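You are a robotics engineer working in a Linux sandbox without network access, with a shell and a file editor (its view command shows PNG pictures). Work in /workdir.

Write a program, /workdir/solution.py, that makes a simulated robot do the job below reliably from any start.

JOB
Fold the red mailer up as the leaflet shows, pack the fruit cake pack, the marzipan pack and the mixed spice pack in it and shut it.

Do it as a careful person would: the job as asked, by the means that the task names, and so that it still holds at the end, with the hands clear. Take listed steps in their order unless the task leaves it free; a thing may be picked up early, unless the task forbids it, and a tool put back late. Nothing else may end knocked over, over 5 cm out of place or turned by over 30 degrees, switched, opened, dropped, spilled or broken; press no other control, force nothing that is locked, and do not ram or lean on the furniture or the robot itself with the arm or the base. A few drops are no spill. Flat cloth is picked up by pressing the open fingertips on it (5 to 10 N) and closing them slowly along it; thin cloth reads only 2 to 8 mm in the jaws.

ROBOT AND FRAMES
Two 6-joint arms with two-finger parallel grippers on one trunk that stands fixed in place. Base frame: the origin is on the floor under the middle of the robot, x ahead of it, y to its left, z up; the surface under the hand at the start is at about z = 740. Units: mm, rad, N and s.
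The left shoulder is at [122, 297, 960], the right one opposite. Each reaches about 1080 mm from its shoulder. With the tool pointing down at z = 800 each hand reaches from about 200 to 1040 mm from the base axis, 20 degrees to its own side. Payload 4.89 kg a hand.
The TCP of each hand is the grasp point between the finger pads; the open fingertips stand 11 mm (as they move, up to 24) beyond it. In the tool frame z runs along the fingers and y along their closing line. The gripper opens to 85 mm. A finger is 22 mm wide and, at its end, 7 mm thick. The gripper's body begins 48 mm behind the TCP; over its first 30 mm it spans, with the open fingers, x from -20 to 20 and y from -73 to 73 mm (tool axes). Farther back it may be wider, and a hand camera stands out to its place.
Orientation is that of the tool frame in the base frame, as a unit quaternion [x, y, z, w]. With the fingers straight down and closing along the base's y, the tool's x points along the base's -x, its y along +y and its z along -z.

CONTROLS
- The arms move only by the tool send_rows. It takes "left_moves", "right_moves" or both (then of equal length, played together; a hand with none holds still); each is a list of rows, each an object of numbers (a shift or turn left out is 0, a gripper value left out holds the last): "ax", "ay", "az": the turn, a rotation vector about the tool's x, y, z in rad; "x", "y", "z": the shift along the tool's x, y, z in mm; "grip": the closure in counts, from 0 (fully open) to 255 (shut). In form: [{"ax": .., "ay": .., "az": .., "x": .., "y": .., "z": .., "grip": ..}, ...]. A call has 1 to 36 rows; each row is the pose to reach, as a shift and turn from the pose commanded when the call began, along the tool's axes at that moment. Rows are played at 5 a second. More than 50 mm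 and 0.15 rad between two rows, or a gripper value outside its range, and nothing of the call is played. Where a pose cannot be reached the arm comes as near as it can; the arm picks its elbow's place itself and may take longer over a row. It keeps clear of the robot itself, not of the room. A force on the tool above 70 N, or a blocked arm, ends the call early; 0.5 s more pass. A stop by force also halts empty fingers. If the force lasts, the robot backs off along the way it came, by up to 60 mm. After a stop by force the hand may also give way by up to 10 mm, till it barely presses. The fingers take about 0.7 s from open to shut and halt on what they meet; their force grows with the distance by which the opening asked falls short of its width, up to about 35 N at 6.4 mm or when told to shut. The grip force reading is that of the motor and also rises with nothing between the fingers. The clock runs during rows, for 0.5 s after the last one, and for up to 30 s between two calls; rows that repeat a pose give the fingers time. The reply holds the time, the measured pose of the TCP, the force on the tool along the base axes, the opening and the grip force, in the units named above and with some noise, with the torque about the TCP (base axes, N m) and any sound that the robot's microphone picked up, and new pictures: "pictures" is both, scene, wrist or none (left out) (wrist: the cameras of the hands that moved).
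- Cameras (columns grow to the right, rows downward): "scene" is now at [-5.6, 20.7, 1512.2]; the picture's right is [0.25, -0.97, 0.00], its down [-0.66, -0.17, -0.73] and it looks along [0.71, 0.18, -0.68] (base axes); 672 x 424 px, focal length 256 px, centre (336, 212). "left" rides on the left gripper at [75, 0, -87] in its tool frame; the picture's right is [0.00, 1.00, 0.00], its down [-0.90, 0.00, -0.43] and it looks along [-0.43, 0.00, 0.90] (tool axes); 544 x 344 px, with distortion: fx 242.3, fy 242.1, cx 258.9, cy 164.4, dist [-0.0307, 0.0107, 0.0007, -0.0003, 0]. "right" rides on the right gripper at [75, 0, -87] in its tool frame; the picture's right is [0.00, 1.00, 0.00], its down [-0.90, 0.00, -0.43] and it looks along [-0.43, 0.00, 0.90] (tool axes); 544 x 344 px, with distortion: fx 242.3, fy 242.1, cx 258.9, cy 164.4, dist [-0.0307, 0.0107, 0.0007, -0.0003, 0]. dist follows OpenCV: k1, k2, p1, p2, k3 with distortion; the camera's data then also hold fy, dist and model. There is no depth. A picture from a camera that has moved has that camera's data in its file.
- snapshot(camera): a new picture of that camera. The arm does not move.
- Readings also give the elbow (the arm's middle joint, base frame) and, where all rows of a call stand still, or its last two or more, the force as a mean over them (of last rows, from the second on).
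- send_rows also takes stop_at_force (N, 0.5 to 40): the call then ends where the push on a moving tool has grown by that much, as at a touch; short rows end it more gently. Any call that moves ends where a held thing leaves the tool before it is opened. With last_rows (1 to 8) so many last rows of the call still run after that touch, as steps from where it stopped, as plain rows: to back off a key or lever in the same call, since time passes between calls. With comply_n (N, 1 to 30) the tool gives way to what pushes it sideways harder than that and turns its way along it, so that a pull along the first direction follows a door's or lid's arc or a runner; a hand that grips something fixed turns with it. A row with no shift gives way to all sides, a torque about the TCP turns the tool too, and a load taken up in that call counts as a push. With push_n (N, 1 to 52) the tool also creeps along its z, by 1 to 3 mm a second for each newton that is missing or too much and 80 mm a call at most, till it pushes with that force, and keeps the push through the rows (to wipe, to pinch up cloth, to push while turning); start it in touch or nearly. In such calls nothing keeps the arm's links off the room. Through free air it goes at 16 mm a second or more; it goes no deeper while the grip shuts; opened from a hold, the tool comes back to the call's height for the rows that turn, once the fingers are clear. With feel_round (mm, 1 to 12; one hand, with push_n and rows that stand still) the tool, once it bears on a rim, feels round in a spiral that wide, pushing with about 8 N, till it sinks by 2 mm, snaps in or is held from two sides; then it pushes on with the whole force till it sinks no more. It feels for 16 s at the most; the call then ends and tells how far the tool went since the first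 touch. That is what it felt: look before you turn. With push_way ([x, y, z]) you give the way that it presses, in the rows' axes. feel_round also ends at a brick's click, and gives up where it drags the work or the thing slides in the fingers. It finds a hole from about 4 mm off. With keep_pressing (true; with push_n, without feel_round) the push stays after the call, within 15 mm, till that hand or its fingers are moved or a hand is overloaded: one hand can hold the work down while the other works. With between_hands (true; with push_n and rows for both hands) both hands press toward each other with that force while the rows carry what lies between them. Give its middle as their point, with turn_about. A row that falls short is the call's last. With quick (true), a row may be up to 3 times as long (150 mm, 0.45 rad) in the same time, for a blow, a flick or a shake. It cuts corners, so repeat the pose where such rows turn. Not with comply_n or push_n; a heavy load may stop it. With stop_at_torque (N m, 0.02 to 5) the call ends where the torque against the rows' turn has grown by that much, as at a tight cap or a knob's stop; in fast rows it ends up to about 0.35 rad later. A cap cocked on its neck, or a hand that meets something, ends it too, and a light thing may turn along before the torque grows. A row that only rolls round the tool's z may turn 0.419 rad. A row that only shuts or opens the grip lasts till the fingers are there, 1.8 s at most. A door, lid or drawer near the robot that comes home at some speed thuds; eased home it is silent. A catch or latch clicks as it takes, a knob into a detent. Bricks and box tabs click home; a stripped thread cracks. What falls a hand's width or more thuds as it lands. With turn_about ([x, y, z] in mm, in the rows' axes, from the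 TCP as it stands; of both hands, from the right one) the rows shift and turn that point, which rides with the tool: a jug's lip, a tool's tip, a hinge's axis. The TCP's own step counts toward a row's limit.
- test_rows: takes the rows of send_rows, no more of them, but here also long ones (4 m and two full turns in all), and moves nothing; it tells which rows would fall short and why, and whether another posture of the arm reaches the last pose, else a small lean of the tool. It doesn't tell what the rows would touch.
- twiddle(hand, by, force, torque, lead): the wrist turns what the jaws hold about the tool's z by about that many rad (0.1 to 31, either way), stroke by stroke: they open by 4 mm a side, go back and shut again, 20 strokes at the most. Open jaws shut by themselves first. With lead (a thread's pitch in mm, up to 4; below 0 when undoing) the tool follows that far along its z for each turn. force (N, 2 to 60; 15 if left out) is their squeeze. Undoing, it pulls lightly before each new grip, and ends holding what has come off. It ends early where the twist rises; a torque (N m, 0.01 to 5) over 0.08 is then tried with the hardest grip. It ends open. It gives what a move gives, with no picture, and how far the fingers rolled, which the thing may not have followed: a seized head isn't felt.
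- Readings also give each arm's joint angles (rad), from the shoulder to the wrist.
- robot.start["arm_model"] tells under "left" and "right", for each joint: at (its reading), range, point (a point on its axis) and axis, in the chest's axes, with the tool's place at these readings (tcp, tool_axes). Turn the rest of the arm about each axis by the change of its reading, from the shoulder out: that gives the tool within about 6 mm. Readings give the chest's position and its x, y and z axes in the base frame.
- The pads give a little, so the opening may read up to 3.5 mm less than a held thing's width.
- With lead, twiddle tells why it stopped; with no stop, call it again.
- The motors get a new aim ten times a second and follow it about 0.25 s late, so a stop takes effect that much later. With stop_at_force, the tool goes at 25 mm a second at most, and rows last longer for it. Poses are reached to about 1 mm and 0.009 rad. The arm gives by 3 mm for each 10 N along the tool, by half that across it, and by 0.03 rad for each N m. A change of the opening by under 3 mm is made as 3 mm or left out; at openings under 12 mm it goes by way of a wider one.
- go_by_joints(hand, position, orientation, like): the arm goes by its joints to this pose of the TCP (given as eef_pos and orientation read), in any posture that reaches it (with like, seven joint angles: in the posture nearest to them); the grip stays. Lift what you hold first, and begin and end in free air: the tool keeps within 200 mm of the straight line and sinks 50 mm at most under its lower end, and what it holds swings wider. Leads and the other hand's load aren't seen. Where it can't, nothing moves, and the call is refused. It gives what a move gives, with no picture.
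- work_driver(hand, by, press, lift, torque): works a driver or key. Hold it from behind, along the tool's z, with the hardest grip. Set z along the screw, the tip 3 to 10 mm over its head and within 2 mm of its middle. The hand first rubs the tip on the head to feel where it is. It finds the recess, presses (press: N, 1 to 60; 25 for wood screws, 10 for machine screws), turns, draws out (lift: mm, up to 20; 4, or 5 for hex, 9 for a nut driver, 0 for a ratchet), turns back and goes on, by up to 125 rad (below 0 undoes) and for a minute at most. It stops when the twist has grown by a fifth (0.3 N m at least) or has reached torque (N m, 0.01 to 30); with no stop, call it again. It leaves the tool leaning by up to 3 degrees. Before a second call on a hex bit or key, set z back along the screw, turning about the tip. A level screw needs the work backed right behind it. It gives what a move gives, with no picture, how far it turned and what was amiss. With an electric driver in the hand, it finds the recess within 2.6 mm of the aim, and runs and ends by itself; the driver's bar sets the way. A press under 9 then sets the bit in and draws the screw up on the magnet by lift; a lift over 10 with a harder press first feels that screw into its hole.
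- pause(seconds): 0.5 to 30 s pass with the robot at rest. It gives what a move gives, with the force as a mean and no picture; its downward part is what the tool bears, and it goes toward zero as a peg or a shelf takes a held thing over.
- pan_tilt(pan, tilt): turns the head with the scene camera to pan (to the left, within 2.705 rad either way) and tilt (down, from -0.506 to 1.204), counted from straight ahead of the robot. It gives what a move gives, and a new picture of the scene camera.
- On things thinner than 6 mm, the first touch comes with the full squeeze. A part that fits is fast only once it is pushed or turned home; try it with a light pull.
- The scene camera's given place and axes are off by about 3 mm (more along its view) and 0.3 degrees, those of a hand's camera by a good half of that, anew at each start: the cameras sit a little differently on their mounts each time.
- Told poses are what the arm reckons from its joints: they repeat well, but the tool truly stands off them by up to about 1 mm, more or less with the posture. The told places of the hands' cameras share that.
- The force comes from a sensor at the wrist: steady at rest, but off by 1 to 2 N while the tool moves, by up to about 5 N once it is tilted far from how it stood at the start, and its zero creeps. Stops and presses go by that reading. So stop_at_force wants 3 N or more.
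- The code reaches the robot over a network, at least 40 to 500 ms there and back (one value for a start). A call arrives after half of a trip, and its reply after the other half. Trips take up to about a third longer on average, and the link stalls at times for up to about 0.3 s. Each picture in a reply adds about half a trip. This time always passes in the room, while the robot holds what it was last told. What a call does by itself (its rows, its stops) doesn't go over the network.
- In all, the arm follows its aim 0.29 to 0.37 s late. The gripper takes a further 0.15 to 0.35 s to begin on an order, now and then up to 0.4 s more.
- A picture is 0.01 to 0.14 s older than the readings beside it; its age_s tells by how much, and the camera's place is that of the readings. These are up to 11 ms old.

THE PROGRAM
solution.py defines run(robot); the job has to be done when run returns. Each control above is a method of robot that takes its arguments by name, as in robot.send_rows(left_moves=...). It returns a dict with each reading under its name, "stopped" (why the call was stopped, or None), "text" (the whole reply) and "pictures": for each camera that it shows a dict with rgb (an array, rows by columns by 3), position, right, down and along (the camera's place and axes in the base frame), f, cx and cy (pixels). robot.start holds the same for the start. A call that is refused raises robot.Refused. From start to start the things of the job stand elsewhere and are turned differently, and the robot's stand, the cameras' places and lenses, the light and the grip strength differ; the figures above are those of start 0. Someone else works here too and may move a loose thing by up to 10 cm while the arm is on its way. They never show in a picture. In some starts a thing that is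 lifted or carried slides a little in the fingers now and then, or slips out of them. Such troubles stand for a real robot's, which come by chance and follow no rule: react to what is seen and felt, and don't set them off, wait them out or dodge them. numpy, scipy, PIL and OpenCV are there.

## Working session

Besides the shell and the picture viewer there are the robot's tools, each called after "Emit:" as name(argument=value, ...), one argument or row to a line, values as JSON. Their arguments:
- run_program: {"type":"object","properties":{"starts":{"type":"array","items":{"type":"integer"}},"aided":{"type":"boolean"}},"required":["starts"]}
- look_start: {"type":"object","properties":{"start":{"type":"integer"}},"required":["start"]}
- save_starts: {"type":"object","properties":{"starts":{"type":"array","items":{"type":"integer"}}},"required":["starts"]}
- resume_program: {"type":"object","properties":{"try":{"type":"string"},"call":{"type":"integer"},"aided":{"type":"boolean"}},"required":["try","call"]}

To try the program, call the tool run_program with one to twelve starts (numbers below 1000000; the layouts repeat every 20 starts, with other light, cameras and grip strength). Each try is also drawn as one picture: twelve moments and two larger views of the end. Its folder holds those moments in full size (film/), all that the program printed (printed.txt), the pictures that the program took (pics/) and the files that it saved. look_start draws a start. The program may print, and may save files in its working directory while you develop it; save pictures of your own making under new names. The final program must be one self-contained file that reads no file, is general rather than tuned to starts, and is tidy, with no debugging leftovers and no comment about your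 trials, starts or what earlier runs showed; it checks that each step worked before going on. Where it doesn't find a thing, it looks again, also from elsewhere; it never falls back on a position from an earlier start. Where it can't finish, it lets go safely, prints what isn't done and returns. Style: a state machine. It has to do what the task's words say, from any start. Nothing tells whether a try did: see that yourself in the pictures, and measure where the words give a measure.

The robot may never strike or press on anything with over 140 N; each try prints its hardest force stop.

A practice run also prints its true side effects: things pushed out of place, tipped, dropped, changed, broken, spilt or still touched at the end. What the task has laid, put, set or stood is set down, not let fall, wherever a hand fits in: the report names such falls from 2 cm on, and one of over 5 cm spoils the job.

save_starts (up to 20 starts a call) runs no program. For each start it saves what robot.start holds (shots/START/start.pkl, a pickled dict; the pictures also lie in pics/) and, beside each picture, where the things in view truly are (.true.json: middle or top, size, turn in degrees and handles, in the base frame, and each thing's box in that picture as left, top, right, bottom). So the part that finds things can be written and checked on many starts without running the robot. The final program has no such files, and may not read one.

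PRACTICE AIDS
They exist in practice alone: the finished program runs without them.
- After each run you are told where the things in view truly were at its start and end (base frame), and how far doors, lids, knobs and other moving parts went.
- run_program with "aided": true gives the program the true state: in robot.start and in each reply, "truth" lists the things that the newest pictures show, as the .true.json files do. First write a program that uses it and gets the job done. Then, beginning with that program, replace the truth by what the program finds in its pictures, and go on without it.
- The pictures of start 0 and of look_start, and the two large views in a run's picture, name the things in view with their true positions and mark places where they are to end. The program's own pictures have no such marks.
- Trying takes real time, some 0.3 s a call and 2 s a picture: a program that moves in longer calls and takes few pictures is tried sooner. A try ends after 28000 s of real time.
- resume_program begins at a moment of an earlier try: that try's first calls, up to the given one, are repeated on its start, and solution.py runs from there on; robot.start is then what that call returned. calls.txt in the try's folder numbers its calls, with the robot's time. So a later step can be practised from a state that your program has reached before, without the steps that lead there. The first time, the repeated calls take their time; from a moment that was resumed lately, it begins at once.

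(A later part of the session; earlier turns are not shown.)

```bash
cd /workdir; ls; wc -l src/*.py; ls runs | tail -30
```

```text
MUJOCO_LOG.TXT
__pycache__
dev
g1.txt
g2.txt
m.png
m_scene.png
pics
runs
shots
solution.py
src
src_old
start0
v1.png
v2.png
  291 src/a_rig.py
  109 src/b_model.py
  298 src/c_see.py
  105 src/d_cell.py
  253 src/e_fold.py
  235 src/f_pack.py
  122 src/g_lid.py
  327 src/h_job.py
 1740 total
049_start16
049_start3
049_start5
049_start7
049_start9
050_start1
050_start10
050_start11
050_start13
050_start15
050_start17
050_start18
050_start19
050_start2
050_start4
050_start6
050_start8
051_start4
052_start4
053_start4
054_start20
054_start23
054_start25
054_start27
054_start28
054_start29
054_start31
054_start32
054_start33
054_start35
```

```bash
cd /workdir; cat src/h_job.py; cat src/a_rig.py
```

```text
def work_spot(table, arms):
    """The place on the table at which both arms have the most room round the mailer."""
    right, left = (distance_to(arms[hand].foot) for hand in ("right", "left"))
    margin = np.min([table.inside - 95, (865 - right) / 2, (left - 570) / 2, (735 - left) / 2,
                     (table.clear - 310) / 2], axis=0)
    score = np.minimum(margin, 12) - distance_to(vec(690, 160)) / 20
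    return vec(*PLAN[np.unravel_index(score.argmax(), score.shape)], TABLE)


def carry_stages(box, centre, yaw, table):
    """Places that lead the mailer to a new one: the short or the long way round, whichever keeps off the leaflet."""
    short = wrap(yaw - box.yaw)
    share = np.linspace(0.0, 1.0, 13)
    early, late = np.minimum(2 * share, 1), np.maximum(2 * share - 1, 0)
    options = []
    for turning in (short, short - 360 * np.sign(short)):
        for delay, (moves, turns) in enumerate(((share, share), (early, late), (late, early))):
            stages = [box.placed(box.centre + (centre - box.centre) * moved, box.yaw + turning * turned)
                      for moved, turned in zip(moves, turns)]
            gaps = np.array([lookup(table.clear, np.vstack(stage.corners())).min() for stage in stages])
            options.append((np.maximum(50 - gaps, 0).sum() + abs(turning) / 4 + 5 * delay, stages))
    return min(options, key=lambda option: option[0])[1]


class Job(Closer, Packer):
    """The state machine. Each state does one step, checks it, and names the state that follows."""

    # For each state: how often it may be entered, and what is left undone if the job ends there.
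    STATES = {
        "survey": (3, "finding the mailer and the packs"),
        "clear_table": (22, "making room round the mailer"),
        "fetch": (9, "drawing the mailer within reach"),
        "front_wall": (14, "folding the front wall"),
        "move_to_spot": (6, "moving the mailer to the work spot"),
        "back_wall": (6, "folding the back wall"),
        "turn_to_front": (5, "turning the mailer to the front"),
        "ears": (7, "folding the ears"),
        "outer_walls": (8, "raising the outer walls"),
        "inner_walls": (6, "locking the inner walls"),
        "lid_flaps": (9, "folding the lid's wings and tuck flap"),
        "pack": (14, "packing"),
        "shut": (4, "shutting the lid"),
    }

    def __init__(self, robot):
        super().__init__(robot)
        self.locked = []

    def run(self, state="survey"):
        visits, shaken = Counter(), False
        while state != "done":
            visits[state] += 1
            try:
                if visits[state] > self.STATES[state][0]:
                    raise Trouble("it did not work in several attempts")
                if shaken:
                    self.recover()
                state, shaken = getattr(self, state)(), False
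            except (Setback, self.rig.robot.Refused) as setback:
                print(f"Setback in {self.STATES[state][1]}: {setback}")
                shaken = True
            except Trouble as trouble:
                self.give_up(state, trouble)
                return
        print("The mailer is folded, packed and shut.")

    def withdraw(self):
        """Sets down what is held, and lifts both hands off the work."""
        rig = self.rig
        if self.still_held():
            self.put_back()
        for hand in HANDS:
            if rig.measured(hand).tip[2] < TABLE + 190:
                self.release(hand, 60 if rig.width(hand) > 0.8 else 0)

    def recover(self):
        self.withdraw()
        if self.box:
            self.spot_packs(self.observe())

    def give_up(self, state, trouble):
        steps = [step for _, step in self.STATES.values()][list(self.STATES).index(state):]
        print(f"Stopped because {trouble}. Not done: {', '.join(steps)}.")
        try:
            self.withdraw()
            for hand in HANDS:
                self.make_way(hand)
        except (Setback, self.rig.robot.Refused) as setback:
            print(f"The hands could not be drawn back all the way: {setback}")

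    def spot_packs(self, views):
        """Notes where the views show loose packs to have been moved to."""
        for name, before in list(self.packs.items()):
            if name not in self.packed and self.spot_pack(name, views, before.foot):
                if np.linalg.norm(self.packs[name].foot - before.foot) < 20:
                    self.packs[name] = before

    def at_spot(self, yaw):
        return np.linalg.norm(self.box.centre - self.spot) < 25 and abs(wrap(self.box.yaw - yaw)) < 8

    def within_reach(self, least):
        """The nearest place, at least that far off, at which the hands get at the front wall."""
        box, towards = self.box, bearing(self.spot - self.box.centre)
        for length in range(least, 320, 20):
            for swing in (0, -20, 20, -40, 40, -60, 60) if length else (0,):
                place = box.placed(box.centre + heading(towards + swing) * length, box.yaw)
                steady = lookup(self.table.inside, [place.centre, place.at(0, 52)]).min() > 70
                if (steady or not length) and self.front_wall_plan(place):
                    return place
        raise Trouble("there is no place at which both hands reach the front wall")

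    def elbow_room(self):
        """For each cell of the plan, how far it is from where the mailer and the hands will pass."""
        start = self.within_reach(0) if self.box.folds["front wall"] < 68 else self.box
        stages = [self.box, *carry_stages(start, self.spot, LID_TO_RIGHT, self.table)]
        swept = footprint([corners for stage in stages for corners in stage.corners()])
        return np.minimum(room(swept == 0) - 40, distance_to(self.spot) - 262)

    def confirm(self, hand):
        """Makes sure that the mailer was not moved while the other hand went to hold it."""
        before = self.box
        self.observe([hand])
        shift = np.linalg.norm(self.box.centre - before.centre) + 2 * abs(wrap(self.box.yaw - before.yaw))
        if shift > 14:
            raise Setback("the mailer has been moved")
        if shift < 5:
            self.box = before

    def survey(self):
        views = self.views(self.rig.robot.start)
        box, support = find_blank(views)
        for pan in (0.5, 0.0, -0.4):
            if support > 0.8:
                break
            for hand in HANDS:
                self.make_way(hand)
            views += self.views(self.rig.robot.pan_tilt(pan=pan, tilt=0.75))
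            box, support = find_blank(views)
        if support <= 0.8:
            raise Trouble("the flat mailer is nowhere to be seen")
        self.table, self.box = Table(views), box
        self.spot = work_spot(self.table, self.rig.arm)
        views += self.observe()
        for name in PACK_SIZES:
            if not self.spot_pack(name, views):
                self.search(name)
        return "clear_table"

    def clear_table(self):
        """Parks the packs that lie in the way or out of easy reach."""
        gap = self.elbow_room()
        for name, pack in self.packs.items():
            if lookup(gap, pack.sheets()[0][0]).min() < 0 or not any(self.grasps(pack, for_packing=True)):
                self.park(name, gap - 8)
                self.spot_packs(self.observe())
                return "clear_table"
        return "front_wall" if self.box.folds["front wall"] < 68 and self.box.folds["back wall"] < 20 else "move_to_spot"

    def fetch(self):
        shift = self.within_reach(20).centre - self.box.centre
        self.make_way("right")
        self.drag(unit(shift) * min(np.linalg.norm(shift) + 12, 70))
        self.spot_packs(self.observe())
        return "clear_table"

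    def front_wall(self):
        plan = self.front_wall_plan(self.box)
        if plan is None:
            return "fetch"
        hand, axes, holder = plan
        self.hold(other(hand), holder, 35)
        self.confirm(hand)
        self.expected = {"front wall": 85, "left front ear": -16, "right front ear": -16}
        self.fold_front_wall(hand, axes)
        self.let_go(other(hand))
        self.spot_packs(self.observe())
        return "clear_table"

    def move_to_spot(self):
        if self.at_spot(LID_TO_RIGHT):
            return "back_wall"
        self.make_way("right")
        self.carry(carry_stages(self.box, self.spot, LID_TO_RIGHT, self.table))
        self.spot_packs(self.observe())
        return "clear_table"

    def back_wall(self):
        angle = self.box.folds["back wall"]
        if angle > 62:
            return "turn_to_front"
        if not self.at_spot(LID_TO_RIGHT):
            return "move_to_spot"
        if angle < 24:
            self.expected = {"back wall": 38, "front wall": 77}
            self.crease_back_wall()
        else:
            self.expected = {"back wall": 74, "lid": -27}
            self.fold_back_wall()
        self.observe()
        return "back_wall"

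    def turn_to_front(self):
        if self.at_spot(FRONT_FACING):
            return "ears"
        self.make_way("right")
        self.carry(carry_stages(self.box, self.spot, FRONT_FACING, self.table))
        self.observe()
        return "turn_to_front"

    def ears(self):
        for hand in ("right", "left"):
            ends = [end for end in ("back", "front") if self.box.folds[f"{hand} {end} ear"] < 76]
            if ends:
                self.hold_base(other(hand))
                for end in ends:
                    self.expected[f"{hand} {end} ear"] = 92
                    self.fold_ear(hand, end)
                self.let_go(other(hand))
                self.observe()
                return "ears"
        return "outer_walls"

    def outer_walls(self):
        for hand in ("left", "right"):
            if self.box.folds[f"{hand} outer wall"] < 35:
                self.hold_base(other(hand))
                self.expected = {f"{hand} outer wall": 52, f"{hand} inner wall": 21}
                self.raise_side(hand)
                self.let_go(other(hand))
                self.observe()
                return "outer_walls"
        return "inner_walls"

    def lock(self, hand):
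        """Rolls one side in, and notes that its panels stand square if its tabs click."""
        panels = [f"{hand} {name}" for name in ("outer wall", "wall top", "inner wall", "front ear", "back ear")]
        self.expected = dict(zip(panels, (85, 55, 100)))
        if not self.roll_side(hand, not self.locked):
            raise Setback(f"the tabs of the {hand} wall did not click")
        square = dict.fromkeys([*panels, "front wall", "back wall"], 90.0)
        self.box, self.expected = self.box.folded(square), {}
        self.springy = [name for name in self.springy if name not in square]
        self.locked.append(hand)

    def inner_walls(self):
        if len(self.locked) == 2:
            return "lid_flaps"
        if self.locked:
            self.steady("right")
        else:
            self.square_walls("left")
            self.lock("right")
            self.rig.reach("left", self.rig.aim["left"].moved(UP * 80), loose=True)
            self.observe(["left"])
        self.lock("left")
        for hand in HANDS:
            self.release(hand, 36)
        self.observe()
        return "inner_walls"

    def lid_flaps(self):
        folds = self.box.folds
        hand = next((hand for hand in ("right", "left") if folds[f"{hand} lid wing"] < 78), None)
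        if hand:
            self.hold_floor(other(hand))
            self.expected = {f"{hand} lid wing": 88}
            if folds[f"{hand} lid wing"] < 40:
                self.swing_wing(hand)
            self.squeeze_wing(hand)
        elif folds["tuck flap"] < 48:
            hand = "left"
            self.hold_floor(other(hand))
            self.expected = {"tuck flap": 64}
            self.fold_tuck(hand)
        else:
            return "pack"
        self.rig.reach(hand, *self.rig.route(hand, self.lookout(hand), 200))
        self.let_go(other(hand))
        self.spot_packs(self.observe())
        return "lid_flaps"

    def pack(self):
        name = next((name for name in STOWAGE if name not in self.packed), None)
        if name is None:
            self.observe()
            return "shut"
        if name not in self.packs:
            self.search(name)
        if np.all(np.abs(self.box.local(self.packs[name].foot)) < (HALF_LENGTH + 10, HALF_WIDTH + 10)):
            self.make_way("left")
            if self.spot_inside("right", name):    # it slipped out over the mailer
                self.packed.append(name)
            else:
                self.search(name)
            return "pack"
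        grasp = next(self.grasps(self.packs[name], for_packing=True), None)
        if grasp is None:
            self.park(name, distance_to(self.spot) - 230)
            return "pack"
        place, goal = self.berth(name, grasp)
        self.stow(grasp, place)
        self.packed.append(name)
        way = level(goal - place.foot) if np.linalg.norm((goal - place.foot)[:2]) > 1 else np.zeros(3)
        for gap in (6, 11, 15):
            self.spot_inside(grasp.hand, name)
            if way @ (goal - self.packs[name].foot) < 9:
                break
            self.nudge(grasp.hand, self.packs[name], goal, gap)
        return "pack"

    def shut(self):
        if self.box.folds["lid"] < 72:
            self.steady("right")
            self.expected = {"lid": 90, "tuck flap": 90}
            self.close_lid("left")
            self.let_go("right")
        level_with_walls = self.press_lid("left")
        self.rig.wait(5.0)
        self.expected["lid"] = 90
        self.observe()
        return "done" if level_with_walls and self.box.folds["lid"] > 80 else "shut"


def run(robot):
    Job(robot).run()
"""Folds the red mailer, packs the three packs in it and shuts it.

Card springs back, so each crease is folded well past its angle while the other hand holds the mailer down.
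The mailer is found by fitting a model of its panels to the pictures, before and after every step.
"""
import copy
import re
from collections import Counter

import cv2
import numpy as np
from scipy.spatial.transform import Rotation

HANDS = ("left", "right")
UP = np.array([0.0, 0.0, 1.0])
TABLE = 740.0
TIP = 23.5      # the shut fingertips stand this far beyond the TCP
FACE = 11.0     # half the width of a finger
BACK = 7.0      # thickness of a fingertip
SHUT, OPEN = 255.0, 0.0


class Setback(Exception):
    """A step went wrong and has to be begun again."""


class Trouble(Exception):
    """The job cannot be finished."""


def vec(*parts):
    return np.array(parts, float)


def unit(v):
    v = np.asarray(v, float)
    return v / np.linalg.norm(v)


def wrap(angle, period=360.0):
    return (angle + period / 2) % period - period / 2


def heading(angle):
    return vec(np.cos(np.radians(angle)), np.sin(np.radians(angle)), 0.0)


def bearing(v):
    return float(np.degrees(np.arctan2(v[1], v[0])))


def level(v):
    return unit([v[0], v[1], 0.0])


def turn(axis, angle):
    x, y, z = unit(axis)
    cross = np.array([[0.0, -z, y], [z, 0.0, -x], [-y, x, 0.0]])
    return np.eye(3) + np.sin(np.radians(angle)) * cross + (1.0 - np.cos(np.radians(angle))) * cross @ cross


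def turn_between(first, second):
    return Rotation.from_matrix(first.T @ second).as_rotvec()


def tool(camera, lean=None, tilt=0.0):
    """Tool axes: fingers down with the camera towards `camera`, then tilted so that the wrist goes towards `lean`."""
    x = level(camera)
    axes = np.column_stack([x, np.cross(-UP, x), -UP])
    return axes if lean is None else turn(np.cross(UP, lean), tilt) @ axes


def aiming(fingers, camera):
    """Tool axes with the fingers along one direction and the camera as near to another as can be."""
    x = unit(camera - fingers * (camera @ fingers))
    return np.column_stack([x, np.cross(fingers, x), fingers])


def other(hand):
    return "right" if hand == "left" else "left"


def side_of(hand):
    return 1.0 if hand == "right" else -1.0


def counts(width):
    return float(np.clip(255.0 * (1.0 - width / 85.0), OPEN, SHUT))


def draw_back(width):
    """How far the fingertips stand behind their shut place at this opening."""
    return 57.2 - np.sqrt(57.5 ** 2 - (width / 2 - 5.5) ** 2)


class Pose:
    """Where the shut fingertips are to be, the tool's axes and, if it is to change, the grip."""

    def __init__(self, tip, axes, grip=None):
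        self.tip, self.axes, self.grip = np.array(tip, float), axes, grip

    @property
    def tcp(self):
        return self.tip - TIP * self.axes[:, 2]

    @property
    def wrist(self):
        return self.tip - 300 * self.axes[:, 2]

    def moved(self, shift):
        return Pose(self.tip + shift, self.axes, self.grip)

    def backed(self, distance):
        return self.moved(-distance * self.axes[:, 2])

    def gripping(self, grip):
        return Pose(self.tip, self.axes, grip)

    def turned(self, point, axis, angle):
        rotation = turn(axis, angle)
        return Pose(point + rotation @ (self.tip - point), rotation @ self.axes, self.grip)

    def towards(self, goal, share):
        swing = Rotation.from_rotvec(turn_between(self.axes, goal.axes) * share).as_matrix()
        return Pose(self.tip + (goal.tip - self.tip) * share, self.axes @ swing, goal.grip)


class Arm:
    """Joint model of one arm, used to tell what it can reach."""

    def __init__(self, model, chest):
        joints = [i for i, (low, high) in enumerate(model["range"]) if high > low]
        self.zero = np.array(model["at"])[joints]
        self.limits = np.array(model["range"])[joints]
        self.points = np.array(model["point"])[joints] + chest
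        self.spins = np.array([unit(model["axis"][i]) for i in joints])
        self.tcp = np.array(model["tcp"]) + chest
        self.axes = Rotation.from_matrix(np.array(model["tool_axes"]).T).as_matrix()
        self.foot = self.points[0] * vec(1, 1, 0)

    def forward(self, angles):
        rotation, shift, points, spins = np.eye(3), np.zeros(3), [], []
        steps = Rotation.from_rotvec(self.spins * (angles - self.zero)[:, None]).as_matrix()
        for point, spin, step in zip(self.points, self.spins, steps):
            points.append(rotation @ point + shift)
            spins.append(rotation @ spin)
            shift = shift + rotation @ (point - step @ point)
            rotation = rotation @ step
        return rotation @ self.tcp + shift, rotation @ self.axes, np.array(points), np.array(spins)

    def solve(self, pose):
        """Joint angles for a pose, or None if there are none."""
        angles = self.zero.copy()
        limits = self.limits.copy()
        limits[-1] = (-9.0, 9.0)
        for _ in range(40):
            tcp, axes, points, spins = self.forward(angles)
            error = np.r_[pose.tcp - tcp, 300 * Rotation.from_matrix(pose.axes @ axes.T).as_rotvec()]
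            if np.linalg.norm(error) < 0.3:
                angles[-1] = wrap(angles[-1], 2 * np.pi)
                return angles
            jacobian = np.vstack([np.cross(spins, tcp - points).T, 300 * spins.T])
            step = jacobian.T @ np.linalg.solve(jacobian @ jacobian.T + 25 * np.eye(6), error)
            angles = np.clip(angles + step * min(1.0, 0.4 / np.abs(step).max()), *limits.T)
        return None

    def reaches(self, pose, bend=0.3):
        """Tells whether the arm takes this pose with its elbow still bent and its wrist clear of its own foot."""
        if not 330 < np.linalg.norm((pose.wrist - self.foot)[:2]) < 1050:
            return False
        angles = self.solve(pose)
        return angles is not None and angles[2] > bend and abs(angles[-1]) < self.limits[-1, 1] - 0.12

    def raised(self, pose, height):
        """The pose lifted to that height, and drawn towards the foot as far as the arm's length demands."""
        pose = pose.moved(UP * max(0.0, height - pose.tip[2]))
        options = (pose.moved(level(self.foot - pose.tip) * back) for back in range(0, 200, 25))
        return next((option for option in options if self.reaches(option, 0.25)), pose)


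class Rig:
    """Moves the hands through poses given in the base frame."""

    def __init__(self, robot):
        self.robot = robot
        self.reply = robot.start
        chest = np.array(robot.start["chest position"], float)
        self.arm = {hand: Arm(robot.start["arm_model"][hand], chest) for hand in HANDS}
        self.aim = {hand: self.measured(hand) for hand in HANDS}
        self.clicks = 0

    def measured(self, hand):
        axes = Rotation.from_quat(self.reply[hand + "_orientation"]).as_matrix()
        return Pose(np.array(self.reply[hand + "_eef_pos"]) + TIP * axes[:, 2], axes)

    def force(self, hand):
        return np.array(self.reply[hand + "_ft_force"], float)

    def width(self, hand):
        return float(self.reply[hand + "_gripper_width"])

    def trim(self, hand):
        """Corrects the record of the commanded pose of a hand that is at rest in free air."""
        aim, now = self.aim[hand], self.measured(hand)
        self.aim[hand] = Pose(now.tip if np.linalg.norm(now.tip - aim.tip) > 1.5 else aim.tip,
                              now.axes if np.linalg.norm(turn_between(aim.axes, now.axes)) > 0.007 else aim.axes)

    def _row(self, hand, pose):
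        start = self.aim[hand]
        values = np.r_[start.axes.T @ (pose.tcp - start.tcp), turn_between(start.axes, pose.axes)]
        row = {name: float(value) for name, value in zip(("x", "y", "z", "ax", "ay", "az"), values)}
        if pose.grip is not None:
            row["grip"] = pose.grip
        return row

    def _rows(self, paths, step, swing):
        rows = []
        now = {hand: self.aim[hand] for hand in paths}
        for index in range(max(len(path) for path in paths.values())):
            goal = {hand: path[min(index, len(path) - 1)] for hand, path in paths.items()}
            count = max(max(np.linalg.norm(goal[hand].tip - now[hand].tip) / step,
                            np.linalg.norm(turn_between(now[hand].axes, goal[hand].axes)) / swing)
                        for hand in paths)
            count = max(1, int(np.ceil(count - 1e-6)))
            rows += [{hand: now[hand].towards(goal[hand], k / count) for hand in paths} for k in range(1, count + 1)]
            now = goal
        return rows

    def play(self, paths, step=45.0, swing=0.14, dwell=0, pictures=None, loose=False, **options):
        """Plays a list of poses for each hand. Tells whether the end was reached without the touch that was asked for.

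        With `loose`, card is expected to come and go between the fingers, and the move goes on after that.
        """
        rows = self._rows(paths, step, swing)
        rows += rows[-1:] * dwell
        slips = 0
        while rows:
            count = 1
            while count < min(36, len(rows)) and all(
                    np.linalg.norm(turn_between(self.aim[hand].axes, rows[count][hand].axes)) < 2.8 for hand in paths):
                count += 1
            part, rows = rows[:count], rows[count:]
            call = {hand + "_moves": [self._row(hand, row[hand]) for row in part] for hand in paths}
            if pictures and not rows:
                call["pictures"] = pictures
            self.reply = self.robot.send_rows(**call, **options)
            text = self.reply["text"]
            self.clicks += text.count("click")
            if self.reply["stopped"]:
                self.aim = {hand: self.measured(hand) for hand in HANDS}
                slip = re.search(r"stopped in row (\d+).*held thing left", text)
                if slip and loose and slips < 8:
                    rows, slips = part[max(0, int(slip[1]) - 2):] + rows, slips + 1
                    continue
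                if "stop_at_force" in options and not slip:
                    return False
                raise Setback(self.reply["stopped"])
            for hand in paths:
                last, now = part[-1][hand], self.measured(hand)
                self.aim[hand] = Pose(now.tip if "push_n" in options else last.tip, last.axes)
                if f"{hand} hand out of reach" in text and np.linalg.norm(now.tip - self.aim[hand].tip) > 8:
                    self.aim[hand] = now
                    raise Setback(f"the {hand} hand fell short")
        return True

    def push(self, hand, way, force, *poses, **options):
        """Goes through the poses, or stands still, while pushing that way with that force."""
        way = (self.aim[hand].axes.T @ way).tolist()
        return self.move(hand, *(poses or [self.aim[hand]]), push_n=force, push_way=way, **options)

    def move(self, hand, *poses, **options):
        return self.play({hand: poses}, **options)

    def reach(self, hand, *poses, **options):
        """Goes through poses that end in free air."""
        self.move(hand, *poses, **options)
        self.trim(hand)

    def route(self, hand, goal, height):
        """Poses that lead to the goal at that height over the table, rolling the way that the wrist allows."""
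        arm = self.arm[hand]
        first, last = (arm.raised(pose, TABLE + height) for pose in (self.aim[hand], goal))
        start, end = arm.solve(first), arm.solve(last)
        between = []
        if start is not None and end is not None and np.abs(end - start)[3:].max() > 1.0:
            between = [Pose(first.towards(last, share).tip, arm.forward(start + (end - start) * share)[1])
                       for share in (0.25, 0.5, 0.75)]
        return [first.gripping(goal.grip), *between, last, goal]

    def wait(self, seconds):
        self.reply = self.robot.pause(seconds=seconds)
```

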